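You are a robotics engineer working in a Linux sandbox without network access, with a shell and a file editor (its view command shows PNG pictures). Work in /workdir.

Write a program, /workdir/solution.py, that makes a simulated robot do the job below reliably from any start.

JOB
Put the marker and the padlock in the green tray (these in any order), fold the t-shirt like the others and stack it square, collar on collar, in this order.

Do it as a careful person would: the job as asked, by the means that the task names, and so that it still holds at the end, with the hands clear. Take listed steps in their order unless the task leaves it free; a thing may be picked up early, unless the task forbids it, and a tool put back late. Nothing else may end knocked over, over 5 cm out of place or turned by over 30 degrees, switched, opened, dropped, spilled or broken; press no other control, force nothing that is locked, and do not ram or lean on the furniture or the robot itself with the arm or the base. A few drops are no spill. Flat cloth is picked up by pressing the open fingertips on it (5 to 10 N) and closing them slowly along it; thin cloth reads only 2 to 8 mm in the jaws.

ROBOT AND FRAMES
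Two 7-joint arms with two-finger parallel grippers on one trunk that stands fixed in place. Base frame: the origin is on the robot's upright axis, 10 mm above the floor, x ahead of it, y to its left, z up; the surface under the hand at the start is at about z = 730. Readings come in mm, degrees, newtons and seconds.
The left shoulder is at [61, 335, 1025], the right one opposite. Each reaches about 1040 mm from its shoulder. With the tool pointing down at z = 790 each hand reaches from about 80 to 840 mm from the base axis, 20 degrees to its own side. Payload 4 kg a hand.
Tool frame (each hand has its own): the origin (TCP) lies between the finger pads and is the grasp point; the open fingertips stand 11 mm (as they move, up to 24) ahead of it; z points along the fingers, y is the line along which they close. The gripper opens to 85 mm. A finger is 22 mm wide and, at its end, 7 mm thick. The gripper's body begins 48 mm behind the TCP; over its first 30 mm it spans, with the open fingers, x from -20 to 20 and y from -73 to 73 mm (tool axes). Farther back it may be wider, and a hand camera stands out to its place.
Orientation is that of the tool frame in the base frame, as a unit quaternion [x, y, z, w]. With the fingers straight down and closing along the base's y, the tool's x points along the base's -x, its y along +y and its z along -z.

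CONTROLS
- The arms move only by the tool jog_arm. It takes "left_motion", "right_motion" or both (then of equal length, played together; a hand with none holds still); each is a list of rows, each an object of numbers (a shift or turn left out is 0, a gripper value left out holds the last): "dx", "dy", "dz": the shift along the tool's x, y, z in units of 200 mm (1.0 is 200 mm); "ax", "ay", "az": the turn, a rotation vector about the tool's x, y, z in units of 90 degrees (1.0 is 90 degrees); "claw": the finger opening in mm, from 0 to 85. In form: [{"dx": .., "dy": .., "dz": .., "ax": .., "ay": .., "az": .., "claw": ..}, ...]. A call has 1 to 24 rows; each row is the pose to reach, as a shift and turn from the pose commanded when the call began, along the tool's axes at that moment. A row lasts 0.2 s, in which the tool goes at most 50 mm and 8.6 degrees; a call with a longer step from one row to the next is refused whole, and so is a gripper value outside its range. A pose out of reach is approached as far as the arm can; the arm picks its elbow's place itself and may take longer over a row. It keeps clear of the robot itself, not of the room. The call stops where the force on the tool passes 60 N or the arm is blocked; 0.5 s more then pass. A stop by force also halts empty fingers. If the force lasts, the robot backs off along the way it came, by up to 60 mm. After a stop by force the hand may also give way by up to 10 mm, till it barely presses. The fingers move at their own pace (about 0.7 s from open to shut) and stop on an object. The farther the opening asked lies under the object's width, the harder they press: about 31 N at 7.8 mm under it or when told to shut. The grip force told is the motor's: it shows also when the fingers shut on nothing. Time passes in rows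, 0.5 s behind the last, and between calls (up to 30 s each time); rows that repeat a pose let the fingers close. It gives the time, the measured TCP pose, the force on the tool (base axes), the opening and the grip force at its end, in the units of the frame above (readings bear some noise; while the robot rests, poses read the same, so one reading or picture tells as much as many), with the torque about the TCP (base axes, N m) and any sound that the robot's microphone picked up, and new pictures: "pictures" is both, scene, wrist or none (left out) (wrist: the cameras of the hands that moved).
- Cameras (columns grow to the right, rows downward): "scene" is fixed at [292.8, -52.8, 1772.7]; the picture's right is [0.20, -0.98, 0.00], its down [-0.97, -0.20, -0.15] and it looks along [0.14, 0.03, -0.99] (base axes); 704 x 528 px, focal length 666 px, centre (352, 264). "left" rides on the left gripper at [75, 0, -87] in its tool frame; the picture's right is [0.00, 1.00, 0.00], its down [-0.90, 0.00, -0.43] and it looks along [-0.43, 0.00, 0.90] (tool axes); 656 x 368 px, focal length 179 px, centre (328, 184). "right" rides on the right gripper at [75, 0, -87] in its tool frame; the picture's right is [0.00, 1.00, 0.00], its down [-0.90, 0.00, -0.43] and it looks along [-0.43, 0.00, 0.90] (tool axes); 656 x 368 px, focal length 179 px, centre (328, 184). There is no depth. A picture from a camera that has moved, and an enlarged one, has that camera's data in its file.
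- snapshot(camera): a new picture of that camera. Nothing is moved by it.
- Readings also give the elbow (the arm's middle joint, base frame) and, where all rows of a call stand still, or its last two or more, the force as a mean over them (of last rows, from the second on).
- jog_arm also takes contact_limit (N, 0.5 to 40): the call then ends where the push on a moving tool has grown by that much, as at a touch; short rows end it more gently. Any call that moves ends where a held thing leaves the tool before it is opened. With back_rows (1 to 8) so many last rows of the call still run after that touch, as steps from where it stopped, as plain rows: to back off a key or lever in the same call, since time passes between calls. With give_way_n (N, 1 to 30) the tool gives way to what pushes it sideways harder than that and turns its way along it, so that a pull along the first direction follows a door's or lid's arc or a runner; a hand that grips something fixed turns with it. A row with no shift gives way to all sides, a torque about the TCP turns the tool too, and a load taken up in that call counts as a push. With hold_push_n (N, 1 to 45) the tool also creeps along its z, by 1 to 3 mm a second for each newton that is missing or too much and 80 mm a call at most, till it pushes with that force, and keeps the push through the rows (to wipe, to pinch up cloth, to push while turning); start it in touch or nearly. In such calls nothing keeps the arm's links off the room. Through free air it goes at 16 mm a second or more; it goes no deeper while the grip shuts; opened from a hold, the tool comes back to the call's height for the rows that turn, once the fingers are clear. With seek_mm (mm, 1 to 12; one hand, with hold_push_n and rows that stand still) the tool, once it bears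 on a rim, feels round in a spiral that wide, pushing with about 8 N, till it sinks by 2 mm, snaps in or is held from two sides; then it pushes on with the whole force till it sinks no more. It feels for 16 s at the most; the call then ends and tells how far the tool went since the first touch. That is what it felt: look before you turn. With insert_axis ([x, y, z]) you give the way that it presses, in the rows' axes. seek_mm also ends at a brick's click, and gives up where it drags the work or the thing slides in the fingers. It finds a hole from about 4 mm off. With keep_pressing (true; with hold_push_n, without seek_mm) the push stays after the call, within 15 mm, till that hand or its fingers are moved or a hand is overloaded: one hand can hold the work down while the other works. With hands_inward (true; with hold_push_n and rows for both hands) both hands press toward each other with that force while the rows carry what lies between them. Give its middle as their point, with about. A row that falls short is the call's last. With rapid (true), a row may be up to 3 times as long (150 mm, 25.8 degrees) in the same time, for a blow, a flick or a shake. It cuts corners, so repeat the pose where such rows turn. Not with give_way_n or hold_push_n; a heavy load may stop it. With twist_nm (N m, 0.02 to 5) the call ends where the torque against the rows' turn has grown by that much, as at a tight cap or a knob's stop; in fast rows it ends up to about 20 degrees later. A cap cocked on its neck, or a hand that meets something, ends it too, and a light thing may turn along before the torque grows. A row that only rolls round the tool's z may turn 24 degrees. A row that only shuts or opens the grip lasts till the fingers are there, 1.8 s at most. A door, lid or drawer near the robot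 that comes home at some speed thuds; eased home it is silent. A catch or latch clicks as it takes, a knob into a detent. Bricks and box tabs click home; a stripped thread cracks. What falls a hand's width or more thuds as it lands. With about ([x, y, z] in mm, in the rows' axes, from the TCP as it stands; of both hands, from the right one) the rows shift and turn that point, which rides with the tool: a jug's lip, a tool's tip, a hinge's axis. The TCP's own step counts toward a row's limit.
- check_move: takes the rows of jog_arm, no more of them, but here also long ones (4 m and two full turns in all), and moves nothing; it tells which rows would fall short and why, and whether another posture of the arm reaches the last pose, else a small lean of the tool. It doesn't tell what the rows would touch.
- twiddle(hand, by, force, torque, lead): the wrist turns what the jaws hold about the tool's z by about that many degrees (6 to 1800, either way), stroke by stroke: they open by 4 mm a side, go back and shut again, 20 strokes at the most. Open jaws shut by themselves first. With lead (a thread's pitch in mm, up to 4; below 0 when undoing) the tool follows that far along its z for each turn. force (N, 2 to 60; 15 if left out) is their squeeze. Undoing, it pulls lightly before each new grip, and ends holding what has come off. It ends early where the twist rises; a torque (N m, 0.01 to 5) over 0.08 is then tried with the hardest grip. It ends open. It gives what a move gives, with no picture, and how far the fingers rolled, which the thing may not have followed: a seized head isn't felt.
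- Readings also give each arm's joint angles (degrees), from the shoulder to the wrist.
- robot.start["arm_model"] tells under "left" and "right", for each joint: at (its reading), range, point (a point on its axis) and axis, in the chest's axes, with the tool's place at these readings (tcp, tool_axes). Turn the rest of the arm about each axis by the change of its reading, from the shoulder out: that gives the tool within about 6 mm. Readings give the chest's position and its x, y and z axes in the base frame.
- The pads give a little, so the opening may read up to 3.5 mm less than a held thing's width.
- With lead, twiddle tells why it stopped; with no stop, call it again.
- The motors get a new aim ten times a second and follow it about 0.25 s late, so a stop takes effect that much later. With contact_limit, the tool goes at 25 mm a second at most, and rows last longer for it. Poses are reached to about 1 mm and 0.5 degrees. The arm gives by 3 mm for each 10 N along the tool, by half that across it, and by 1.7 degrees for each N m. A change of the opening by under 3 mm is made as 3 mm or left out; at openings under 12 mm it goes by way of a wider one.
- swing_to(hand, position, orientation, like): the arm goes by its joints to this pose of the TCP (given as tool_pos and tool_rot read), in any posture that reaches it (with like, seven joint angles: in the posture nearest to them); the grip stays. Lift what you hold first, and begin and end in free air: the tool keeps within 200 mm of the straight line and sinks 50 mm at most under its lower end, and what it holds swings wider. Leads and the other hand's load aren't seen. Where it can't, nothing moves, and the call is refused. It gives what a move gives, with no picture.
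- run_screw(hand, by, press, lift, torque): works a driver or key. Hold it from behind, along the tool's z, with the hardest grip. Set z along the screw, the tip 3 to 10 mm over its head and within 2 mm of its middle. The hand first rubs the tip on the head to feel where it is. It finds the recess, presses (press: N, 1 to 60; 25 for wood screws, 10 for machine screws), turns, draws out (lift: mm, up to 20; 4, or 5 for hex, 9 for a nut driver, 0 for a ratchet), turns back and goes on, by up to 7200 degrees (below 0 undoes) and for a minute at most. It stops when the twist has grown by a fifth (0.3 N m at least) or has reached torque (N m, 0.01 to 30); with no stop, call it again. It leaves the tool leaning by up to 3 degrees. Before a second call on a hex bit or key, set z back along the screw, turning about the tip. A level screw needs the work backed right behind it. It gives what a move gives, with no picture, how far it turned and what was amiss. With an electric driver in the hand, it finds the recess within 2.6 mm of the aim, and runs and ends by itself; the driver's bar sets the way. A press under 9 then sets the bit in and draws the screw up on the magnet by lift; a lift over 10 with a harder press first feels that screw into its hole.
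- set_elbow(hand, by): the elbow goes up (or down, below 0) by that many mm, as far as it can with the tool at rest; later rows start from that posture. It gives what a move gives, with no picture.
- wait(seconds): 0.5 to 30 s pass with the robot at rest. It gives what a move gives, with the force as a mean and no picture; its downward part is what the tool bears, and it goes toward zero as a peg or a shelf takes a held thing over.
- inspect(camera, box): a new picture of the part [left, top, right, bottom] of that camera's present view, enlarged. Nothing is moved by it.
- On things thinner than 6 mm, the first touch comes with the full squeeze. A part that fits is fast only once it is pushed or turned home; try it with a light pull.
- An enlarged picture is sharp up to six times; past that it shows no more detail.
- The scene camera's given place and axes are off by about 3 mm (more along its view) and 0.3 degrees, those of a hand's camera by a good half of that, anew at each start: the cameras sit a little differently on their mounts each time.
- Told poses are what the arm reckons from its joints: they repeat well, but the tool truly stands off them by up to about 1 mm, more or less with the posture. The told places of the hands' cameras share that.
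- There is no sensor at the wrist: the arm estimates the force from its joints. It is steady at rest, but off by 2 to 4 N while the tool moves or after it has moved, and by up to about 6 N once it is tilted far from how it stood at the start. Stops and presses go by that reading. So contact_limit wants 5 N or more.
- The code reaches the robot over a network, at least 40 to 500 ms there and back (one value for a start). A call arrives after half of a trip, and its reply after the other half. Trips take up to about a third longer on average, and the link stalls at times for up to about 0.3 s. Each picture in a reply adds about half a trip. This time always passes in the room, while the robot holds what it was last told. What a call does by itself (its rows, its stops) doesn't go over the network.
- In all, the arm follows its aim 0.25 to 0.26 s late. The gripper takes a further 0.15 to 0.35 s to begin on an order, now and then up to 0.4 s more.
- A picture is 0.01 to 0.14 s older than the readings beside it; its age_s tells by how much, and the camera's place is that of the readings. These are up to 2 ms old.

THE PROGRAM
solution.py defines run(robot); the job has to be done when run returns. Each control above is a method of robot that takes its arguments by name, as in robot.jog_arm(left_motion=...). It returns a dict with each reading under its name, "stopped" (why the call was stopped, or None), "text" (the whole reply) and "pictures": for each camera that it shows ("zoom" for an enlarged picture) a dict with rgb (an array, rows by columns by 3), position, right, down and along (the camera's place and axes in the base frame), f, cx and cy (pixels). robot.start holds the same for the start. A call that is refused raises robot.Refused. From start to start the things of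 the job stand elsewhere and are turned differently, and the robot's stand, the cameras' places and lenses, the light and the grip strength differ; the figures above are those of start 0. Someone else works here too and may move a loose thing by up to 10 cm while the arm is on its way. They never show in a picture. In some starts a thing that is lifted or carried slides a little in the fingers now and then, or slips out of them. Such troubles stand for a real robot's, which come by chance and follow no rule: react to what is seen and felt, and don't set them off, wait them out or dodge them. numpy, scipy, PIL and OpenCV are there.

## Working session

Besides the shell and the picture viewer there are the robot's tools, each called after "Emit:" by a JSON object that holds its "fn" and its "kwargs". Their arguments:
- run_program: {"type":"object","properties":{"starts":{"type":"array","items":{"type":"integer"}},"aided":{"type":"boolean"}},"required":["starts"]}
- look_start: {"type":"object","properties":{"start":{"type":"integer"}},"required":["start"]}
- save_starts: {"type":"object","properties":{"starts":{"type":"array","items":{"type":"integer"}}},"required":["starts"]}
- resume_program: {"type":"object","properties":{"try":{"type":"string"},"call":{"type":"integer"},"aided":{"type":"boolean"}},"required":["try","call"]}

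Start 0 reads:
time: 0.0
left_tool_pos: [447.1, 107.6, 1032.3]
left_tool_rot: [0.0, 1.0, 0.0, 0.0]
left_contact_force: [0.0, 0.0, 0.0]
left_torque: [0.0, 0.0, 0.0]
left_gripper_width: 85.1
left_finger_force: 0.0
left_joint angles: [15.0, 21.3, -21.3, 84.3, 7.8, 75.8, 143.1]
left_elbow: [207.0, 295.9, 1418.1]
right_tool_pos: [482.6, -250.6, 1030.7]
right_tool_rot: [0.001, 1.0, 0.0, 0.001]
right_contact_force: [0.0, 0.0, 0.0]
right_torque: [0.0, 0.0, 0.0]
right_gripper_width: 85.1
right_finger_force: 0.0
right_joint angles: [-33.2, 37.4, -77.5, 86.7, 36.5, 85.0, 135.1]
right_elbow: [264.1, -475.9, 1363.0]
chest position: [-0.2, 0.1, 1024.7]
chest axes: [[1.0, -0.0004, 0.0], [0.0004, 1.0, 0.0], [0.0, 0.0, 1.0]]
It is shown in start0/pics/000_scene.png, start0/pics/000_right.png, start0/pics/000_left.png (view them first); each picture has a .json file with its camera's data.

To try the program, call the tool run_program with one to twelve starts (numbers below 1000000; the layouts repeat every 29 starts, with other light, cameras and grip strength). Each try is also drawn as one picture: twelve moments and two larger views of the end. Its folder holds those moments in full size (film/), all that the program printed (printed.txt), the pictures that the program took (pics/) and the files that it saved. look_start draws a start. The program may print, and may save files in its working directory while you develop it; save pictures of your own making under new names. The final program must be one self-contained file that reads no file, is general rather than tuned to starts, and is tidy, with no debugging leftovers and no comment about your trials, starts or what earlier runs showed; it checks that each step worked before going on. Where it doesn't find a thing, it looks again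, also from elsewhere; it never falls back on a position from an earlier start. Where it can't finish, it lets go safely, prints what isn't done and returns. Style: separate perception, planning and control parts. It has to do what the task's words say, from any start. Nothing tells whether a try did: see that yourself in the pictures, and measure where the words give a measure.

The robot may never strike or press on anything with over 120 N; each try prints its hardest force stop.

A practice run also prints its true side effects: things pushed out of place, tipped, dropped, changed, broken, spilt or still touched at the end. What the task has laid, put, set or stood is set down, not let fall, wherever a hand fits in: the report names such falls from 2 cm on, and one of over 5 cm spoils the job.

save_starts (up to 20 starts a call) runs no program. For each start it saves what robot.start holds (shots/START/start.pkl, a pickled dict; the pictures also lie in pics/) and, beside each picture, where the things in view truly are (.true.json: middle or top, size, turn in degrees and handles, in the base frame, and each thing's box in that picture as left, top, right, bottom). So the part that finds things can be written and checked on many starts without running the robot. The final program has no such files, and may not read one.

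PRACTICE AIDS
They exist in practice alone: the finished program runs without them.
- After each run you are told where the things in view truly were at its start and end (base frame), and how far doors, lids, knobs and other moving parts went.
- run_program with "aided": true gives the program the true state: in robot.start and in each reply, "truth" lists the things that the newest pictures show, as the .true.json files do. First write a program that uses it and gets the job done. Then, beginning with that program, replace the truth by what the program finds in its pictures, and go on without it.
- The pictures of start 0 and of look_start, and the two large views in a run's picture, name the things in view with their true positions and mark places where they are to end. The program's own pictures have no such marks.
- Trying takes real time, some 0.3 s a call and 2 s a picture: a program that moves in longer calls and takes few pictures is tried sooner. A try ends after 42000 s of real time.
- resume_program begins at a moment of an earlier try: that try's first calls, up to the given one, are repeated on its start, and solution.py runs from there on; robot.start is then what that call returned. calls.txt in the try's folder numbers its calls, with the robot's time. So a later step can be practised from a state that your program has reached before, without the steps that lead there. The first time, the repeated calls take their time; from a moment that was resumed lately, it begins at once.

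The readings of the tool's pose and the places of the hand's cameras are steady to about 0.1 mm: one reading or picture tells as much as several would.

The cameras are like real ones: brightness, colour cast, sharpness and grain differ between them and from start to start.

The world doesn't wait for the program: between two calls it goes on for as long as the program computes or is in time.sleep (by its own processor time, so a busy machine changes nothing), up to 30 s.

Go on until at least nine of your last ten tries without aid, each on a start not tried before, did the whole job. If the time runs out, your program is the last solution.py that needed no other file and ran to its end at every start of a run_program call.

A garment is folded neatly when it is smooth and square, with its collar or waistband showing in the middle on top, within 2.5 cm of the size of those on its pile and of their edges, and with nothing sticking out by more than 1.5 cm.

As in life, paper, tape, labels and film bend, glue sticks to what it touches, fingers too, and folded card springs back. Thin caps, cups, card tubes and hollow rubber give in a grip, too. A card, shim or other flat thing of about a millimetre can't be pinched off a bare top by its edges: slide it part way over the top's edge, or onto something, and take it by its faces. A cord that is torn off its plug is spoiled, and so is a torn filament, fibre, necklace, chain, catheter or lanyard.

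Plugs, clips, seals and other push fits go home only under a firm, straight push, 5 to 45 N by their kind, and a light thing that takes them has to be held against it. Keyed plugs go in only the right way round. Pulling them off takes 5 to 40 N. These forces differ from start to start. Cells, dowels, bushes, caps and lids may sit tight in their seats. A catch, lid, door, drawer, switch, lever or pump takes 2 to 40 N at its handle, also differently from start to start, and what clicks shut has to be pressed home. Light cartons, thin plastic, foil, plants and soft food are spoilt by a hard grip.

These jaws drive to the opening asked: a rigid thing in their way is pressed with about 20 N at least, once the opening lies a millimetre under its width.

```bash
cd /workdir; ls -laR . | head -50; cat start0/pics/*.json; nproc; free -g; python3 -V
```

```text
.:
total 16
drwxr-xr-x  4 agent agent 4096 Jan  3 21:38 .
drwxr-xr-x 22 root  root  4096 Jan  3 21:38 ..
drwxr-xr-x  2 agent agent 4096 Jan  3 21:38 pics
drwxr-xr-x  3 agent agent 4096 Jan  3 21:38 start0

./pics:
total 8
drwxr-xr-x 2 agent agent 4096 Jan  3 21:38 .
drwxr-xr-x 4 agent agent 4096 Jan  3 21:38 ..

./start0:
total 12
drwxr-xr-x 3 agent agent 4096 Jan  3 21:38 .
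drwxr-xr-x 4 agent agent 4096 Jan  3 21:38 ..
drwxr-xr-x 2 agent agent 4096 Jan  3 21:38 pics

./start0/pics:
total 1256
drwxr-xr-x 2 agent agent   4096 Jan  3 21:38 .
drwxr-xr-x 3 agent agent   4096 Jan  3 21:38 ..
-rw-r--r-- 1 agent agent    192 Jan  1  1970 000_left.json
-rw-r--r-- 1 agent agent 296830 Jan  1  1970 000_left.png
-rw-r--r-- 1 agent agent    194 Jan  1  1970 000_right.json
-rw-r--r-- 1 agent agent 366667 Jan  1  1970 000_right.png
-rw-r--r-- 1 agent agent    196 Jan  1  1970 000_scene.json
-rw-r--r-- 1 agent agent 596194 Jan  1  1970 000_scene.png
{"position": [371.8, 107.8, 1119.0], "right": [-0.0011, 1.0, -0.0005], "down": [0.9027, 0.0012, 0.4303], "along": [0.4303, -0.0, -0.9027], "f": 179.3, "cx": 328.0, "cy": 184.0, "age_s": 0.028}{"position": [406.6, -249.9, 1119.2], "right": [0.0001, 1.0, 0.0009], "down": [0.9022, -0.0005, 0.4313], "along": [0.4313, 0.0008, -0.9022], "f": 179.3, "cx": 328.0, "cy": 184.0, "age_s": 0.031}{"position": [292.8, -52.8, 1772.7], "right": [0.1994, -0.9799, 0.0], "down": [-0.9694, -0.1972, -0.1463], "along": [0.1433, 0.0292, -0.9892], "f": 666.1, "cx": 352.0, "cy": 264.0, "age_s": 0.061}2
               total        used        free      shared  buff/cache   available
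Mem:               3           0           3           0           0           3
Swap:              0           0           0
Python 3.13.15
```

View /workdir/start0/pics/000_scene.png

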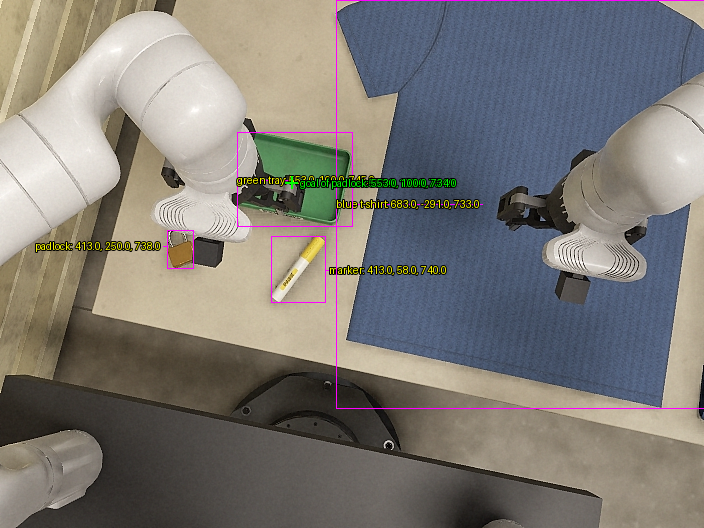

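View /workdir/start0/pics/000_right.png

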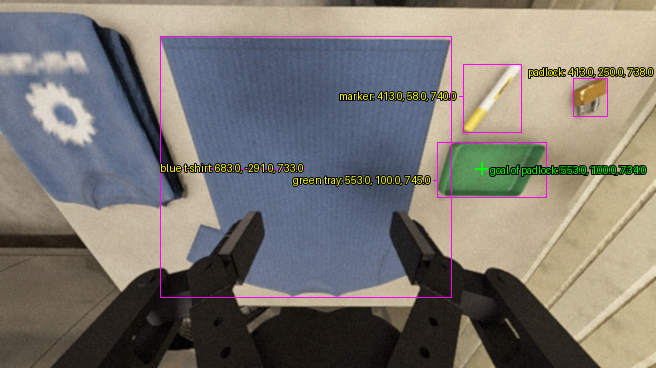

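View /workdir/start0/pics/000_left.png

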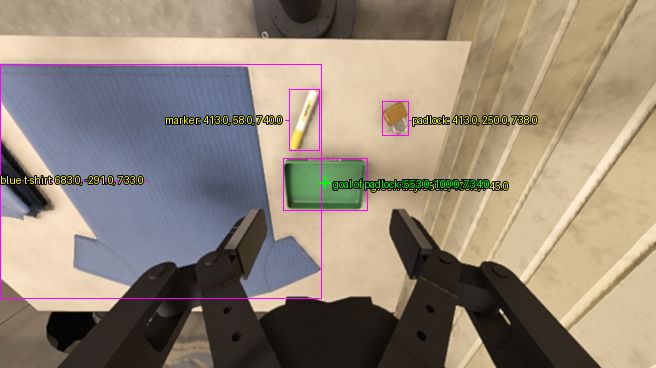

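Emit:
{"fn": "save_starts", "kwargs": {"starts": [0,1,2,3,4,5,6,7,8,9,10,11,12,13,14,15,16,17,18,19]}}

```text
shots/0: start.pkl, pics/000_scene.true.json, pics/000_right.true.json, pics/000_left.true.json
shots/1: start.pkl, pics/000_scene.true.json, pics/000_right.true.json, pics/000_left.true.json
shots/2: start.pkl, pics/000_scene.true.json, pics/000_right.true.json, pics/000_left.true.json
shots/3: start.pkl, pics/000_scene.true.json, pics/000_right.true.json, pics/000_left.true.json
shots/4: start.pkl, pics/000_scene.true.json, pics/000_right.true.json, pics/000_left.true.json
shots/5: start.pkl, pics/000_scene.true.json, pics/000_right.true.json, pics/000_left.true.json
shots/6: start.pkl, pics/000_scene.true.json, pics/000_right.true.json, pics/000_left.true.json
shots/7: start.pkl, pics/000_scene.true.json, pics/000_right.true.json, pics/000_left.true.json
shots/8: start.pkl, pics/000_scene.true.json, pics/000_right.true.json, pics/000_left.true.json
shots/9: start.pkl, pics/000_scene.true.json, pics/000_right.true.json, pics/000_left.true.json
shots/10: start.pkl, pics/000_scene.true.json, pics/000_right.true.json, pics/000_left.true.json
shots/11: start.pkl, pics/000_scene.true.json, pics/000_right.true.json, pics/000_left.true.json
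shots/12: start.pkl, pics/000_scene.true.json, pics/000_right.true.json, pics/000_left.true.json
shots/13: start.pkl, pics/000_scene.true.json, pics/000_right.true.json, pics/000_left.true.json
shots/14: start.pkl, pics/000_scene.true.json, pics/000_right.true.json, pics/000_left.true.json
shots/15: start.pkl, pics/000_scene.true.json, pics/000_right.true.json, pics/000_left.true.json
shots/16: start.pkl, pics/000_scene.true.json, pics/000_right.true.json, pics/000_left.true.json
shots/17: start.pkl, pics/000_scene.true.json, pics/000_right.true.json, pics/000_left.true.json
shots/18: start.pkl, pics/000_scene.true.json, pics/000_right.true.json, pics/000_left.true.json
shots/19: start.pkl, pics/000_scene.true.json, pics/000_right.true.json, pics/000_left.true.json
```

Emit:
{"fn": "look_start", "kwargs": {"start": 1}}

```text
time: 0.0
left_tool_pos: [484.7, 246.3, 1023.8]
left_tool_rot: [0.001, 1.0, 0.0, 0.0]
left_contact_force: [0.0, 0.0, 0.0]
left_torque: [0.0, 0.0, 0.0]
left_gripper_width: 85.3
left_finger_force: 0.1
left_joint angles: [-20.9, 25.2, -47.9, 87.4, 19.0, 75.9, 151.1]
left_elbow: [220.0, 398.9, 1408.1]
right_tool_pos: [542.3, -247.4, 982.2]
right_tool_rot: [-0.001, 1.0, 0.0, 0.0]
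right_contact_force: [0.0, 0.0, 0.0]
right_torque: [0.0, 0.0, 0.0]
right_gripper_width: 85.3
right_finger_force: 0.0
right_joint angles: [-22.8, 40.0, -59.8, 81.0, 34.5, 78.5, 142.3]
right_elbow: [302.0, -441.0, 1350.8]
chest position: [0.1, 0.2, 1024.6]
chest axes: [[1.0, 0.0, 0.0], [0.0, 1.0, 0.0], [0.0, 0.0, 1.0]]
pictures: runs/002_start1/pics/000_scene.png, runs/002_start1/pics/000_right.png, runs/002_start1/pics/000_left.png
```

Emit:
{"fn": "save_starts", "kwargs": {"starts": [20,21,22,23,24,25,26,27,28]}}

```text
shots/20: start.pkl, pics/000_scene.true.json, pics/000_right.true.json, pics/000_left.true.json
shots/21: start.pkl, pics/000_scene.true.json, pics/000_right.true.json, pics/000_left.true.json
shots/22: start.pkl, pics/000_scene.true.json, pics/000_right.true.json, pics/000_left.true.json
shots/23: start.pkl, pics/000_scene.true.json, pics/000_right.true.json, pics/000_left.true.json
shots/24: start.pkl, pics/000_scene.true.json, pics/000_right.true.json, pics/000_left.true.json
shots/25: start.pkl, pics/000_scene.true.json, pics/000_right.true.json, pics/000_left.true.json
shots/26: start.pkl, pics/000_scene.true.json, pics/000_right.true.json, pics/000_left.true.json
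shots/27: start.pkl, pics/000_scene.true.json, pics/000_right.true.json, pics/000_left.true.json
shots/28: start.pkl, pics/000_scene.true.json, pics/000_right.true.json, pics/000_left.true.json
```

```bash
cd /workdir; ls shots/0 shots/0/pics; cat shots/0/pics/*.true.json; python3 -c "
import pickle
d=pickle.load(open('shots/0/start.pkl','rb'))
for k,v in d.items():
    if k!='pictures': print(k,repr(v))
print({k:{a:(b.shape if hasattr(b,'shape') else b) for a,b in v.items()} for k,v in d['pictures'].items()})
"; pip list 2>/dev/null
```

```text
shots/0:
pics
start.pkl

shots/0/pics:
000_left.json
000_left.png
000_left.true.json
000_right.json
000_right.png
000_right.true.json
000_scene.json
000_scene.png
000_scene.true.json
{"time_s": 0.0, "things": [{"name": "marker", "centre": [413.0, 58.0, 740.0], "size": [120.0, 19.0, 19.0], "yaw": -25.0, "tilt": 0, "foot_top_z": [730.0, 749.0], "box": [289, 89, 319, 150]}, {"name": "finds", "top": [553.0, 100.0, 734.0], "size": [174.0, 114.0], "yaw": -91.0}, {"name": "padlock", "centre": [413.0, 250.0, 738.0], "size": [40.0, 65.0, 16.0], "yaw": -57.0, "tilt": 0, "foot_top_z": [730.0, 746.0], "box": [382, 101, 408, 135]}, {"name": "blue t-shirt", "centre": [683.0, -291.0, 733.0], "corners": [[319.0, -39.0, 732.0], [313.0, -536.0, 732.0], [852.0, -665.0, 732.0], [861.0, 78.0, 733.0]], "top_z": 737.0, "own_corners": [[313.0, -536.0, 732.0], [319.0, -39.0, 732.0], [870.0, 68.0, 732.0], [861.0, -656.0, 732.0]], "lies_open": 1.0, "neck": [997.0, -295.0, 732.0], "box": [0, 64, 321, 298]}, {"name": "green tray", "centre": [553.0, 100.0, 745.0], "size": [180.0, 120.0, 30.0], "yaw": -91.0, "tilt": 0, "foot_top_z": [730.0, 760.0], "box": [283, 158, 367, 210]}]}{"time_s": 0.0, "things": [{"name": "marker", "centre": [413.0, 58.0, 740.0], "size":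 [120.0, 19.0, 19.0], "yaw": -25.0, "tilt": 0, "foot_top_z": [730.0, 749.0], "box": [463, 64, 521, 132]}, {"name": "finds", "top": [553.0, 100.0, 734.0], "size": [174.0, 114.0], "yaw": -91.0}, {"name": "padlock", "centre": [413.0, 250.0, 738.0], "size": [40.0, 65.0, 16.0], "yaw": -57.0, "tilt": 0, "foot_top_z": [730.0, 746.0], "box": [573, 78, 607, 116]}, {"name": "blue t-shirt", "centre": [683.0, -291.0, 733.0], "corners": [[319.0, -39.0, 732.0], [313.0, -536.0, 732.0], [852.0, -665.0, 732.0], [861.0, 78.0, 733.0]], "top_z": 737.0, "own_corners": [[313.0, -536.0, 732.0], [319.0, -39.0, 732.0], [870.0, 68.0, 732.0], [861.0, -656.0, 732.0]], "lies_open": 1.0, "neck": [997.0, -295.0, 732.0], "box": [160, 36, 451, 297]}, {"name": "green tray", "centre": [553.0, 100.0, 745.0], "size": [180.0, 120.0, 30.0], "yaw": -91.0, "tilt": 0, "foot_top_z": [730.0, 760.0], "box": [437, 142, 546, 197]}]}{"time_s": 0.0, "things": [{"name": "marker", "centre": [413.0, 58.0, 740.0], "size": [120.0, 19.0, 19.0], "yaw": -25.0, "tilt": 0, "foot_top_z": [730.0, 749.0], "box": [271, 236, 325, 302]}, {"name": "finds", "top": [553.0, 100.0, 734.0], "size": [174.0, 114.0], "yaw": -91.0}, {"name": "padlock", "centre": [413.0, 250.0, 738.0], "size": [40.0, 65.0, 16.0], "yaw": -57.0, "tilt": 0, "foot_top_z": [730.0, 746.0], "box": [167, 230, 193, 268]}, {"name": "blue t-shirt", "centre": [683.0, -291.0, 733.0], "corners": [[319.0, -39.0, 732.0], [313.0, -536.0, 732.0], [852.0, -665.0, 732.0], [861.0, 78.0, 733.0]], "top_z": 737.0, "own_corners": [[313.0, -536.0, 732.0], [319.0, -39.0, 732.0], [870.0, 68.0, 732.0], [861.0, -656.0, 732.0]], "lies_open": 1.0, "neck": [997.0, -295.0, 732.0], "box": [336, 0, 704, 408]}, {"name": "green tray", "centre": [553.0, 100.0, 745.0], "size": [180.0, 120.0, 30.0], "yaw":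 -91.0, "tilt": 0, "foot_top_z": [730.0, 760.0], "box": [237, 132, 352, 226]}]}stopped None
text 'time: 0.0\nleft_tool_pos: [447.1, 107.6, 1032.3]\nleft_tool_rot: [0.0, 1.0, 0.0, 0.0]\nleft_contact_force: [0.0, 0.0, 0.0]\nleft_torque: [0.0, 0.0, 0.0]\nleft_gripper_width: 85.1\nleft_finger_force: 0.0\nleft_joint angles: [15.0, 21.3, -21.3, 84.3, 7.8, 75.8, 143.1]\nleft_elbow: [207.0, 295.9, 1418.1]\nright_tool_pos: [482.6, -250.6, 1030.7]\nright_tool_rot: [0.001, 1.0, 0.0, 0.001]\nright_contact_force: [0.0, 0.0, 0.0]\nright_torque: [0.0, 0.0, 0.0]\nright_gripper_width: 85.1\nright_finger_force: 0.0\nright_joint angles: [-33.2, 37.4, -77.5, 86.7, 36.5, 85.0, 135.1]\nright_elbow: [264.1, -475.9, 1363.0]\nchest position: [-0.2, 0.1, 1024.7]\nchest axes: [[1.0, -0.0004, 0.0], [0.0004, 1.0, 0.0], [0.0, 0.0, 1.0]]'
time 0.0
left_tool_pos [447.1, 107.6, 1032.3]
left_tool_rot [0.0, 1.0, 0.0, 0.0]
left_contact_force [0.0, 0.0, 0.0]
left_torque [0.0, 0.0, 0.0]
left_gripper_width 85.1
left_finger_force 0.0
left_joint angles [15.0, 21.3, -21.3, 84.3, 7.8, 75.8, 143.1]
left_elbow [207.0, 295.9, 1418.1]
right_tool_pos [482.6, -250.6, 1030.7]
right_tool_rot [0.001, 1.0, 0.0, 0.001]
right_contact_force [0.0, 0.0, 0.0]
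right_torque [0.0, 0.0, 0.0]
right_gripper_width 85.1
right_finger_force 0.0
right_joint angles [-33.2, 37.4, -77.5, 86.7, 36.5, 85.0, 135.1]
right_elbow [264.1, -475.9, 1363.0]
chest position [-0.2, 0.1, 1024.7]
chest axes [[1.0, -0.0004, 0.0], [0.0004, 1.0, 0.0], [0.0, 0.0, 1.0]]
arm_model {'left': {'at': [15.0, 21.32, -21.35, 84.27, 7.83, 75.84, 143.07], 'range': [[-175.0, 175.0], [-126.0, 126.0], [-175.0, 175.0], [2.0, 145.0], [-175.0, 175.0], [-117.0, 117.0], [-175.0, 175.0]], 'point': [[60.0, 330.0, -128.4], [61.4, 335.2, 0.0], [136.9, 321.5, 196.0], [207.2, 296.6, 392.8], [365.1, 169.9, 342.8], [447.1, 108.1, 317.0], [447.1, 107.8, 149.5]], 'axis': [[0.0, 0.0, -1.0], [0.2589, 0.9659, 0.0], [0.3511, -0.0941, 0.9316], [0.5687, 0.8118, -0.1323], [0.7752, -0.5828, -0.2439], [0.6008, 0.7994, -0.0002], [0.0004, -0.0006, -1.0]], 'slides': [False, False, False, False, False, False, False], 'tcp': [447.2, 107.7, 7.5], 'tool_axes': [[-1.0, -0.0001, -0.0004], [-0.0001, 1.0, -0.0006], [0.0004, -0.0006, -1.0]]}, 'right': {'at': [-33.17, 37.36, -77.53, 86.7, 36.53, 85.03, 135.05], 'range': [[-175.0, 175.0], [-126.0, 126.0], [-175.0, 175.0], [2.0, 145.0], [-175.0, 175.0], [-117.0, 117.0], [-175.0, 175.0]], 'point': [[60.0, -330.0, -128.4], [57.1, -334.5, 0.0], [160.4, -409.7, 167.2], [263.9, -475.7, 338.2], [407.7, -325.3, 324.3], [482.4, -250.7, 315.2], [482.5, -250.5, 147.8]], 'axis': [[0.0, 0.0, 1.0], [0.5472, 0.837, 0.0], [-0.508, 0.332, -0.7948], [-0.5314, 0.6054, 0.5926], [-0.706, -0.703, 0.085], [-0.7056, 0.7086, -0.0007], [-0.0016, -0.0006, 1.0]], 'slides': [False, False, False, False, False, False, False], 'tcp': [482.7, -250.4, 5.7], 'tool_axes': [[-1.0, 0.0012, -0.0016], [0.0012, 1.0, 0.0006], [0.0016, 0.0006, -1.0]]}}
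{'scene': {'position': (3,), 'right': (3,), 'down': (3,), 'along': (3,), 'f': 666.1, 'cx': 352.0, 'cy': 264.0, 'age_s': 0.061, 'rgb': (528, 704, 3)}, 'right': {'position': (3,), 'right': (3,), 'down': (3,), 'along': (3,), 'f': 179.3, 'cx': 328.0, 'cy': 184.0, 'age_s': 0.031, 'rgb': (368, 656, 3)}, 'left': {'position': (3,), 'right': (3,), 'down': (3,), 'along': (3,), 'f': 179.3, 'cx': 328.0, 'cy': 184.0, 'age_s': 0.028, 'rgb': (368, 656, 3)}}
```

```bash
cd /workdir; mkdir -p dev out; cat > dev/sheet.py <<'E'
import pickle,sys,numpy as np,cv2
def sheet(ids,name):
    rows=[]
    for i in ids:
        d=pickle.load(open(f'shots/{i}/start.pkl','rb'))
        p=d['pictures']
        s=cv2.resize(p['scene']['rgb'],(491,368),interpolation=cv2.INTER_AREA)
        r=np.hstack([s,p['left']['rgb'][::-1,::-1],p['right']['rgb'][::-1,::-1]]).copy()
        cv2.putText(r,str(i),(5,30),0,1,(255,0,0),2)
        rows.append(r)
    cv2.imwrite(name,np.vstack(rows)[:,:,::-1])
for k in range(0,29,4):
    sheet(range(k,min(k+4,29)),f'out/sheet{k}.png')
E
python3 dev/sheet.py; python3 - <<'E'
import json,pickle
for i in range(29):
    T={}
    for c in ['scene','left','right']:
        for t in json.load(open(f'/workdir/shots/{i}/pics/000_{c}.true.json'))['things']:
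            t.pop('box',None);T[t['name']]=t
    print(i)
    for n,t in T.items():
        if n=='finds':continue
        print('   ',{k:v for k,v in t.items() if k not in('corners','tilt','lies_open')})
E
```

```text
0
    {'name': 'marker', 'centre': [413.0, 58.0, 740.0], 'size': [120.0, 19.0, 19.0], 'yaw': -25.0, 'foot_top_z': [730.0, 749.0]}
    {'name': 'padlock', 'centre': [413.0, 250.0, 738.0], 'size': [40.0, 65.0, 16.0], 'yaw': -57.0, 'foot_top_z': [730.0, 746.0]}
    {'name': 'blue t-shirt', 'centre': [683.0, -291.0, 733.0], 'top_z': 737.0, 'own_corners': [[313.0, -536.0, 732.0], [319.0, -39.0, 732.0], [870.0, 68.0, 732.0], [861.0, -656.0, 732.0]], 'neck': [997.0, -295.0, 732.0]}
    {'name': 'green tray', 'centre': [553.0, 100.0, 745.0], 'size': [180.0, 120.0, 30.0], 'yaw': -91.0, 'foot_top_z': [730.0, 760.0]}
1
    {'name': 'marker', 'centre': [473.0, 297.0, 743.0], 'size': [120.0, 19.0, 19.0], 'yaw': -158.0, 'foot_top_z': [733.0, 752.0]}
    {'name': 'padlock', 'centre': [325.0, 147.0, 741.0], 'size': [40.0, 65.0, 16.0], 'yaw': -35.0, 'foot_top_z': [733.0, 749.0]}
    {'name': 'blue t-shirt', 'centre': [643.0, -297.0, 736.0], 'top_z': 740.0, 'own_corners': [[264.0, -526.0, 735.0], [289.0, -30.0, 735.0], [843.0, 56.0, 735.0], [807.0, -667.0, 735.0]], 'neck': [956.0, -312.0, 735.0]}
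    {'name': 'green tray', 'centre': [528.0, 100.0, 748.0], 'size': [180.0, 120.0, 30.0], 'yaw': -93.0, 'foot_top_z': [733.0, 763.0]}
2
    {'name': 'marker', 'centre': [364.0, -14.0, 743.0], 'size': [120.0, 19.0, 19.0], 'yaw': 15.0, 'foot_top_z': [734.0, 753.0]}
    {'name': 'padlock', 'centre': [404.0, 234.0, 742.0], 'size': [40.0, 65.0, 16.0], 'yaw': 116.0, 'foot_top_z': [734.0, 750.0]}
    {'name': 'blue t-shirt', 'centre': [717.0, -283.0, 736.0], 'top_z': 740.0, 'own_corners': [[377.0, -568.0, 736.0], [326.0, -73.0, 736.0], [861.0, 96.0, 735.0], [935.0, -625.0, 735.0]], 'neck': [1028.0, -251.0, 735.0]}
    {'name': 'green tray', 'centre': [543.0, 91.0, 749.0], 'size': [180.0, 120.0, 30.0], 'yaw': -84.0, 'foot_top_z': [734.0, 764.0]}
3
    {'name': 'marker', 'centre': [382.0, 4.0, 751.0], 'size': [120.0, 19.0, 19.0], 'yaw': 7.0, 'foot_top_z': [741.0, 760.0]}
    {'name': 'padlock', 'centre': [512.0, 231.0, 749.0], 'size': [40.0, 65.0, 16.0], 'yaw': 52.0, 'foot_top_z': [741.0, 757.0]}
    {'name': 'blue t-shirt', 'centre': [668.0, -356.0, 743.0], 'top_z': 748.0, 'own_corners': [[273.0, -559.0, 743.0], [333.0, -65.0, 743.0], [892.0, -19.0, 743.0], [805.0, -738.0, 742.0]], 'neck': [978.0, -394.0, 743.0]}
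    {'name': 'green tray', 'centre': [581.0, 47.0, 756.0], 'size': [180.0, 120.0, 30.0], 'yaw': -97.0, 'foot_top_z': [741.0, 771.0]}
4
    {'name': 'marker', 'centre': [391.0, 90.0, 754.0], 'size': [120.0, 19.0, 19.0], 'yaw': 2.0, 'foot_top_z': [745.0, 764.0]}
    {'name': 'padlock', 'centre': [430.0, 198.0, 753.0], 'size': [40.0, 65.0, 16.0], 'yaw': 48.0, 'foot_top_z': [745.0, 761.0]}
    {'name': 'blue t-shirt', 'centre': [667.0, -259.0, 747.0], 'top_z': 751.0, 'own_corners': [[290.0, -493.0, 747.0], [310.0, 4.0, 747.0], [864.0, 95.0, 746.0], [834.0, -629.0, 746.0]], 'neck': [980.0, -273.0, 746.0]}
    {'name': 'green tray', 'centre': [548.0, 136.0, 760.0], 'size': [180.0, 120.0, 30.0], 'yaw': -92.0, 'foot_top_z': [745.0, 775.0]}
5
    {'name': 'marker', 'centre': [364.0, 292.0, 743.0], 'size': [120.0, 19.0, 19.0], 'yaw': -151.0, 'foot_top_z': [734.0, 753.0]}
    {'name': 'padlock', 'centre': [398.0, 140.0, 742.0], 'size': [40.0, 65.0, 16.0], 'yaw': -86.0, 'foot_top_z': [734.0, 750.0]}
    {'name': 'blue t-shirt', 'centre': [651.0, -175.0, 736.0], 'top_z': 740.0, 'own_corners': [[285.0, -426.0, 736.0], [282.0, 71.0, 736.0], [831.0, 188.0, 735.0], [836.0, -536.0, 735.0]], 'neck': [964.0, -173.0, 735.0]}
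    {'name': 'green tray', 'centre': [514.0, 214.0, 749.0], 'size': [180.0, 120.0, 30.0], 'yaw': -90.0, 'foot_top_z': [734.0, 764.0]}
6
    {'name': 'marker', 'centre': [335.0, 127.0, 750.0], 'size': [120.0, 19.0, 19.0], 'yaw': -10.0, 'foot_top_z': [741.0, 760.0]}
    {'name': 'padlock', 'centre': [356.0, 250.0, 749.0], 'size': [40.0, 65.0, 16.0], 'yaw': 133.0, 'foot_top_z': [741.0, 757.0]}
    {'name': 'blue t-shirt', 'centre': [688.0, -148.0, 743.0], 'top_z': 747.0, 'own_corners': [[341.0, -426.0, 743.0], [302.0, 70.0, 743.0], [841.0, 227.0, 742.0], [898.0, -495.0, 742.0]], 'neck': [1000.0, -124.0, 742.0]}
    {'name': 'green tray', 'centre': [522.0, 230.0, 756.0], 'size': [180.0, 120.0, 30.0], 'yaw': -85.0, 'foot_top_z': [741.0, 771.0]}
7
    {'name': 'marker', 'centre': [364.0, 250.0, 750.0], 'size': [120.0, 19.0, 19.0], 'yaw': 7.0, 'foot_top_z': [741.0, 760.0]}
    {'name': 'padlock', 'centre': [400.0, 337.0, 749.0], 'size': [40.0, 65.0, 16.0], 'yaw': 138.0, 'foot_top_z': [741.0, 757.0]}
    {'name': 'blue t-shirt', 'centre': [691.0, -78.0, 743.0], 'top_z': 747.0, 'own_corners': [[341.0, -350.0, 743.0], [308.0, 146.0, 743.0], [849.0, 295.0, 742.0], [897.0, -427.0, 742.0]], 'neck': [1004.0, -57.0, 742.0]}
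    {'name': 'green tray', 'centre': [531.0, 302.0, 756.0], 'size': [180.0, 120.0, 30.0], 'yaw': -86.0, 'foot_top_z': [741.0, 771.0]}
8
    {'name': 'marker', 'centre': [450.0, 163.0, 750.0], 'size': [120.0, 19.0, 19.0], 'yaw': -1.0, 'foot_top_z': [740.0, 759.0]}
    {'name': 'padlock', 'centre': [503.0, 260.0, 748.0], 'size': [40.0, 65.0, 16.0], 'yaw': -59.0, 'foot_top_z': [740.0, 756.0]}
    {'name': 'blue t-shirt', 'centre': [698.0, -249.0, 742.0], 'top_z': 747.0, 'own_corners': [[304.0, -451.0, 742.0], [363.0, 43.0, 742.0], [923.0, 89.0, 742.0], [836.0, -630.0, 741.0]], 'neck': [1009.0, -286.0, 742.0]}
    {'name': 'green tray', 'centre': [611.0, 155.0, 755.0], 'size': [180.0, 120.0, 30.0], 'yaw': -97.0, 'foot_top_z': [740.0, 770.0]}
9
    {'name': 'marker', 'centre': [336.0, 145.0, 747.0], 'size': [120.0, 19.0, 19.0], 'yaw': -19.0, 'foot_top_z': [737.0, 756.0]}
    {'name': 'padlock', 'centre': [356.0, 383.0, 745.0], 'size': [40.0, 65.0, 16.0], 'yaw': 61.0, 'foot_top_z': [737.0, 753.0]}
    {'name': 'blue t-shirt', 'centre': [602.0, -193.0, 740.0], 'top_z': 744.0, 'own_corners': [[229.0, -434.0, 739.0], [240.0, 64.0, 739.0], [792.0, 165.0, 739.0], [776.0, -559.0, 739.0]], 'neck': [915.0, -200.0, 739.0]}
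    {'name': 'green tray', 'centre': [475.0, 200.0, 752.0], 'size': [180.0, 120.0, 30.0], 'yaw': -91.0, 'foot_top_z': [737.0, 767.0]}
10
    {'name': 'marker', 'centre': [359.0, 257.0, 742.0], 'size': [120.0, 19.0, 19.0], 'yaw': 29.0, 'foot_top_z': [732.0, 751.0]}
    {'name': 'padlock', 'centre': [346.0, 422.0, 740.0], 'size': [40.0, 65.0, 16.0], 'yaw': -177.0, 'foot_top_z': [732.0, 748.0]}
    {'name': 'blue t-shirt', 'centre': [680.0, -88.0, 734.0], 'top_z': 739.0, 'own_corners': [[319.0, -345.0, 734.0], [308.0, 152.0, 734.0], [854.0, 278.0, 734.0], [871.0, -446.0, 734.0]], 'neck': [993.0, -81.0, 734.0]}
    {'name': 'green tray', 'centre': [536.0, 299.0, 747.0], 'size': [180.0, 120.0, 30.0], 'yaw': -89.0, 'foot_top_z': [732.0, 762.0]}
11
    {'name': 'marker', 'centre': [388.0, 97.0, 741.0], 'size': [120.0, 19.0, 19.0], 'yaw': 15.0, 'foot_top_z': [731.0, 750.0]}
    {'name': 'padlock', 'centre': [376.0, 218.0, 739.0], 'size': [40.0, 65.0, 16.0], 'yaw': -2.0, 'foot_top_z': [731.0, 747.0]}
    {'name': 'blue t-shirt', 'centre': [661.0, -228.0, 733.0], 'top_z': 738.0, 'own_corners': [[293.0, -475.0, 733.0], [295.0, 22.0, 733.0], [845.0, 134.0, 733.0], [842.0, -590.0, 732.0]], 'neck': [974.0, -229.0, 733.0]}
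    {'name': 'green tray', 'centre': [527.0, 163.0, 746.0], 'size': [180.0, 120.0, 30.0], 'yaw': -90.0, 'foot_top_z': [731.0, 761.0]}
12
    {'name': 'marker', 'centre': [387.0, 86.0, 741.0], 'size': [120.0, 19.0, 19.0], 'yaw': -10.0, 'foot_top_z': [732.0, 751.0]}
    {'name': 'padlock', 'centre': [394.0, 204.0, 740.0], 'size': [40.0, 65.0, 16.0], 'yaw': 47.0, 'foot_top_z': [732.0, 748.0]}
    {'name': 'blue t-shirt', 'centre': [692.0, -183.0, 734.0], 'top_z': 738.0, 'own_corners': [[342.0, -457.0, 734.0], [308.0, 40.0, 734.0], [849.0, 190.0, 733.0], [898.0, -532.0, 733.0]], 'neck': [1004.0, -162.0, 734.0]}
    {'name': 'green tray', 'centre': [530.0, 196.0, 747.0], 'size': [180.0, 120.0, 30.0], 'yaw': -86.0, 'foot_top_z': [732.0, 762.0]}
13
    {'name': 'marker', 'centre': [386.0, 181.0, 741.0], 'size': [120.0, 19.0, 19.0], 'yaw': -18.0, 'foot_top_z': [732.0, 751.0]}
    {'name': 'padlock', 'centre': [321.0, 267.0, 740.0], 'size': [40.0, 65.0, 16.0], 'yaw': -151.0, 'foot_top_z': [732.0, 748.0]}
    {'name': 'blue t-shirt', 'centre': [637.0, -178.0, 734.0], 'top_z': 738.0, 'own_corners': [[252.0, -398.0, 734.0], [290.0, 98.0, 734.0], [847.0, 170.0, 733.0], [792.0, -552.0, 733.0]], 'neck': [950.0, -201.0, 733.0]}
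    {'name': 'green tray', 'centre': [532.0, 221.0, 747.0], 'size': [180.0, 120.0, 30.0], 'yaw': -94.0, 'foot_top_z': [732.0, 762.0]}
14
    {'name': 'marker', 'centre': [323.0, 224.0, 756.0], 'size': [120.0, 19.0, 19.0], 'yaw': 7.0, 'foot_top_z': [747.0, 766.0]}
    {'name': 'padlock', 'centre': [301.0, 327.0, 755.0], 'size': [40.0, 65.0, 16.0], 'yaw': -73.0, 'foot_top_z': [747.0, 763.0]}
    {'name': 'blue t-shirt', 'centre': [606.0, -127.0, 749.0], 'top_z': 753.0, 'own_corners': [[237.0, -373.0, 749.0], [240.0, 125.0, 749.0], [791.0, 234.0, 748.0], [785.0, -490.0, 748.0]], 'neck': [919.0, -129.0, 749.0]}
    {'name': 'green tray', 'centre': [474.0, 264.0, 762.0], 'size': [180.0, 120.0, 30.0], 'yaw': -90.0, 'foot_top_z': [747.0, 777.0]}
15
    {'name': 'marker', 'centre': [319.0, 109.0, 741.0], 'size': [120.0, 19.0, 19.0], 'yaw': 14.0, 'foot_top_z': [732.0, 751.0]}
    {'name': 'padlock', 'centre': [355.0, 235.0, 740.0], 'size': [40.0, 65.0, 16.0], 'yaw': -97.0, 'foot_top_z': [732.0, 748.0]}
    {'name': 'blue t-shirt', 'centre': [631.0, -194.0, 734.0], 'top_z': 738.0, 'own_corners': [[264.0, -443.0, 734.0], [263.0, 54.0, 734.0], [812.0, 169.0, 733.0], [814.0, -555.0, 733.0]], 'neck': [944.0, -193.0, 734.0]}
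    {'name': 'green tray', 'centre': [495.0, 196.0, 747.0], 'size': [180.0, 120.0, 30.0], 'yaw': -90.0, 'foot_top_z': [732.0, 762.0]}
16
    {'name': 'marker', 'centre': [352.0, 183.0, 747.0], 'size': [120.0, 19.0, 19.0], 'yaw': 27.0, 'foot_top_z': [738.0, 757.0]}
    {'name': 'padlock', 'centre': [318.0, 302.0, 746.0], 'size': [40.0, 65.0, 16.0], 'yaw': -59.0, 'foot_top_z': [738.0, 754.0]}
    {'name': 'blue t-shirt', 'centre': [683.0, -140.0, 740.0], 'top_z': 744.0, 'own_corners': [[347.0, -430.0, 739.0], [290.0, 64.0, 739.0], [822.0, 241.0, 739.0], [906.0, -478.0, 739.0]], 'neck': [994.0, -104.0, 739.0]}
    {'name': 'green tray', 'centre': [504.0, 232.0, 753.0], 'size': [180.0, 120.0, 30.0], 'yaw': -83.0, 'foot_top_z': [738.0, 768.0]}
17
    {'name': 'marker', 'centre': [328.0, 239.0, 758.0], 'size': [120.0, 19.0, 19.0], 'yaw': 13.0, 'foot_top_z': [749.0, 768.0]}
    {'name': 'padlock', 'centre': [359.0, 375.0, 757.0], 'size': [40.0, 65.0, 16.0], 'yaw': -24.0, 'foot_top_z': [749.0, 765.0]}
    {'name': 'blue t-shirt', 'centre': [625.0, -128.0, 751.0], 'top_z': 755.0, 'own_corners': [[255.0, -374.0, 751.0], [260.0, 124.0, 751.0], [810.0, 232.0, 750.0], [803.0, -492.0, 750.0]], 'neck': [938.0, -131.0, 750.0]}
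    {'name': 'green tray', 'centre': [493.0, 263.0, 764.0], 'size': [180.0, 120.0, 30.0], 'yaw': -91.0, 'foot_top_z': [749.0, 779.0]}
18
    {'name': 'marker', 'centre': [376.0, 141.0, 745.0], 'size': [120.0, 19.0, 19.0], 'yaw': -8.0, 'foot_top_z': [735.0, 754.0]}
    {'name': 'padlock', 'centre': [433.0, 232.0, 743.0], 'size': [40.0, 65.0, 16.0], 'yaw': 7.0, 'foot_top_z': [735.0, 751.0]}
    {'name': 'blue t-shirt', 'centre': [673.0, -235.0, 737.0], 'top_z': 741.0, 'own_corners': [[285.0, -448.0, 737.0], [331.0, 47.0, 737.0], [888.0, 109.0, 737.0], [821.0, -612.0, 736.0]], 'neck': [985.0, -264.0, 737.0]}
    {'name': 'green tray', 'centre': [575.0, 166.0, 750.0], 'size': [180.0, 120.0, 30.0], 'yaw': -95.0, 'foot_top_z': [735.0, 765.0]}
19
    {'name': 'marker', 'centre': [318.0, 107.0, 746.0], 'size': [120.0, 19.0, 19.0], 'yaw': 1.0, 'foot_top_z': [736.0, 755.0]}
    {'name': 'padlock', 'centre': [294.0, 210.0, 744.0], 'size': [40.0, 65.0, 16.0], 'yaw': 17.0, 'foot_top_z': [736.0, 752.0]}
    {'name': 'blue t-shirt', 'centre': [654.0, -190.0, 738.0], 'top_z': 743.0, 'own_corners': [[304.0, -463.0, 738.0], [270.0, 33.0, 738.0], [811.0, 184.0, 738.0], [860.0, -538.0, 737.0]], 'neck': [966.0, -168.0, 738.0]}
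    {'name': 'green tray', 'centre': [492.0, 190.0, 751.0], 'size': [180.0, 120.0, 30.0], 'yaw': -86.0, 'foot_top_z': [736.0, 766.0]}
20
    {'name': 'marker', 'centre': [336.0, 228.0, 740.0], 'size': [120.0, 19.0, 19.0], 'yaw': -22.0, 'foot_top_z': [731.0, 750.0]}
    {'name': 'padlock', 'centre': [347.0, 387.0, 739.0], 'size': [40.0, 65.0, 16.0], 'yaw': -110.0, 'foot_top_z': [731.0, 747.0]}
    {'name': 'blue t-shirt', 'centre': [607.0, -117.0, 733.0], 'top_z': 737.0, 'own_corners': [[230.0, -351.0, 732.0], [250.0, 146.0, 732.0], [804.0, 237.0, 732.0], [774.0, -487.0, 732.0]], 'neck': [920.0, -130.0, 732.0]}
    {'name': 'green tray', 'centre': [488.0, 278.0, 746.0], 'size': [180.0, 120.0, 30.0], 'yaw': -92.0, 'foot_top_z': [731.0, 761.0]}
21
    {'name': 'marker', 'centre': [278.0, 177.0, 741.0], 'size': [120.0, 19.0, 19.0], 'yaw': 10.0, 'foot_top_z': [732.0, 751.0]}
    {'name': 'padlock', 'centre': [280.0, 377.0, 740.0], 'size': [40.0, 65.0, 16.0], 'yaw': 170.0, 'foot_top_z': [732.0, 748.0]}
    {'name': 'blue t-shirt', 'centre': [595.0, -159.0, 734.0], 'top_z': 738.0, 'own_corners': [[221.0, -399.0, 733.0], [233.0, 99.0, 733.0], [785.0, 199.0, 733.0], [768.0, -525.0, 733.0]], 'neck': [908.0, -166.0, 733.0]}
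    {'name': 'green tray', 'centre': [469.0, 234.0, 747.0], 'size': [180.0, 120.0, 30.0], 'yaw': -91.0, 'foot_top_z': [732.0, 762.0]}
22
    {'name': 'marker', 'centre': [377.0, 92.0, 751.0], 'size': [120.0, 19.0, 19.0], 'yaw': 17.0, 'foot_top_z': [741.0, 760.0]}
    {'name': 'padlock', 'centre': [408.0, 261.0, 749.0], 'size': [40.0, 65.0, 16.0], 'yaw': 20.0, 'foot_top_z': [741.0, 757.0]}
    {'name': 'blue t-shirt', 'centre': [658.0, -268.0, 743.0], 'top_z': 748.0, 'own_corners': [[273.0, -489.0, 743.0], [310.0, 8.0, 743.0], [867.0, 80.0, 743.0], [813.0, -642.0, 743.0]], 'neck': [970.0, -291.0, 743.0]}
    {'name': 'green tray', 'centre': [552.0, 131.0, 756.0], 'size': [180.0, 120.0, 30.0], 'yaw': -94.0, 'foot_top_z': [741.0, 771.0]}
23
    {'name': 'marker', 'centre': [306.0, 391.0, 753.0], 'size': [120.0, 19.0, 19.0], 'yaw': 48.0, 'foot_top_z': [744.0, 763.0]}
    {'name': 'padlock', 'centre': [400.0, 233.0, 752.0], 'size': [40.0, 65.0, 16.0], 'yaw': -106.0, 'foot_top_z': [744.0, 760.0]}
    {'name': 'blue t-shirt', 'centre': [679.0, -99.0, 746.0], 'top_z': 750.0, 'own_corners': [[328.0, -371.0, 745.0], [296.0, 125.0, 745.0], [838.0, 274.0, 745.0], [884.0, -449.0, 745.0]], 'neck': [991.0, -79.0, 745.0]}
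    {'name': 'green tray', 'centre': [519.0, 281.0, 759.0], 'size': [180.0, 120.0, 30.0], 'yaw': -86.0, 'foot_top_z': [744.0, 774.0]}
24
    {'name': 'marker', 'centre': [443.0, 327.0, 740.0], 'size': [120.0, 19.0, 19.0], 'yaw': -138.0, 'foot_top_z': [730.0, 749.0]}
    {'name': 'padlock', 'centre': [343.0, 341.0, 738.0], 'size': [40.0, 65.0, 16.0], 'yaw': -38.0, 'foot_top_z': [730.0, 746.0]}
    {'name': 'blue t-shirt', 'centre': [661.0, -143.0, 733.0], 'top_z': 737.0, 'own_corners': [[273.0, -358.0, 732.0], [318.0, 138.0, 732.0], [875.0, 201.0, 732.0], [810.0, -520.0, 732.0]], 'neck': [973.0, -172.0, 732.0]}
    {'name': 'green tray', 'centre': [562.0, 257.0, 745.0], 'size': [180.0, 120.0, 30.0], 'yaw': -95.0, 'foot_top_z': [730.0, 760.0]}
25
    {'name': 'marker', 'centre': [520.0, 277.0, 757.0], 'size': [120.0, 19.0, 19.0], 'yaw': 140.0, 'foot_top_z': [748.0, 767.0]}
    {'name': 'padlock', 'centre': [477.0, 64.0, 756.0], 'size': [40.0, 65.0, 16.0], 'yaw': -129.0, 'foot_top_z': [748.0, 764.0]}
    {'name': 'blue t-shirt', 'centre': [722.0, -291.0, 750.0], 'top_z': 754.0, 'own_corners': [[333.0, -504.0, 749.0], [380.0, -9.0, 749.0], [937.0, 52.0, 749.0], [869.0, -669.0, 749.0]], 'neck': [1034.0, -321.0, 749.0]}
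    {'name': 'green tray', 'centre': [624.0, 110.0, 763.0], 'size': [180.0, 120.0, 30.0], 'yaw': -95.0, 'foot_top_z': [748.0, 778.0]}
26
    {'name': 'marker', 'centre': [343.0, 108.0, 744.0], 'size': [120.0, 19.0, 19.0], 'yaw': -16.0, 'foot_top_z': [734.0, 753.0]}
    {'name': 'padlock', 'centre': [285.0, 249.0, 742.0], 'size': [40.0, 65.0, 16.0], 'yaw': 79.0, 'foot_top_z': [734.0, 750.0]}
    {'name': 'blue t-shirt', 'centre': [667.0, -207.0, 737.0], 'top_z': 741.0, 'own_corners': [[318.0, -480.0, 736.0], [284.0, 17.0, 736.0], [825.0, 167.0, 736.0], [874.0, -555.0, 736.0]], 'neck': [980.0, -185.0, 736.0]}
    {'name': 'green tray', 'centre': [506.0, 173.0, 749.0], 'size': [180.0, 120.0, 30.0], 'yaw': -86.0, 'foot_top_z': [734.0, 764.0]}
27
    {'name': 'marker', 'centre': [333.0, 241.0, 754.0], 'size': [120.0, 19.0, 19.0], 'yaw': -25.0, 'foot_top_z': [745.0, 764.0]}
    {'name': 'padlock', 'centre': [332.0, 390.0, 753.0], 'size': [40.0, 65.0, 16.0], 'yaw': 74.0, 'foot_top_z': [745.0, 761.0]}
    {'name': 'blue t-shirt', 'centre': [614.0, -132.0, 747.0], 'top_z': 751.0, 'own_corners': [[233.0, -359.0, 746.0], [262.0, 138.0, 746.0], [817.0, 219.0, 746.0], [775.0, -504.0, 746.0]], 'neck': [926.0, -150.0, 746.0]}
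    {'name': 'green tray', 'centre': [502.0, 266.0, 760.0], 'size': [180.0, 120.0, 30.0], 'yaw': -93.0, 'foot_top_z': [745.0, 775.0]}
28
    {'name': 'marker', 'centre': [400.0, 103.0, 757.0], 'size': [120.0, 19.0, 19.0], 'yaw': -12.0, 'foot_top_z': [748.0, 767.0]}
    {'name': 'padlock', 'centre': [444.0, 210.0, 756.0], 'size': [40.0, 65.0, 16.0], 'yaw': -18.0, 'foot_top_z': [748.0, 764.0]}
    {'name': 'blue t-shirt', 'centre': [680.0, -194.0, 750.0], 'top_z': 754.0, 'own_corners': [[300.0, -424.0, 750.0], [325.0, 73.0, 750.0], [880.0, 158.0, 749.0], [843.0, -565.0, 749.0]], 'neck': [992.0, -210.0, 750.0]}
    {'name': 'green tray', 'centre': [564.0, 202.0, 763.0], 'size': [180.0, 120.0, 30.0], 'yaw': -93.0, 'foot_top_z': [748.0, 778.0]}
```

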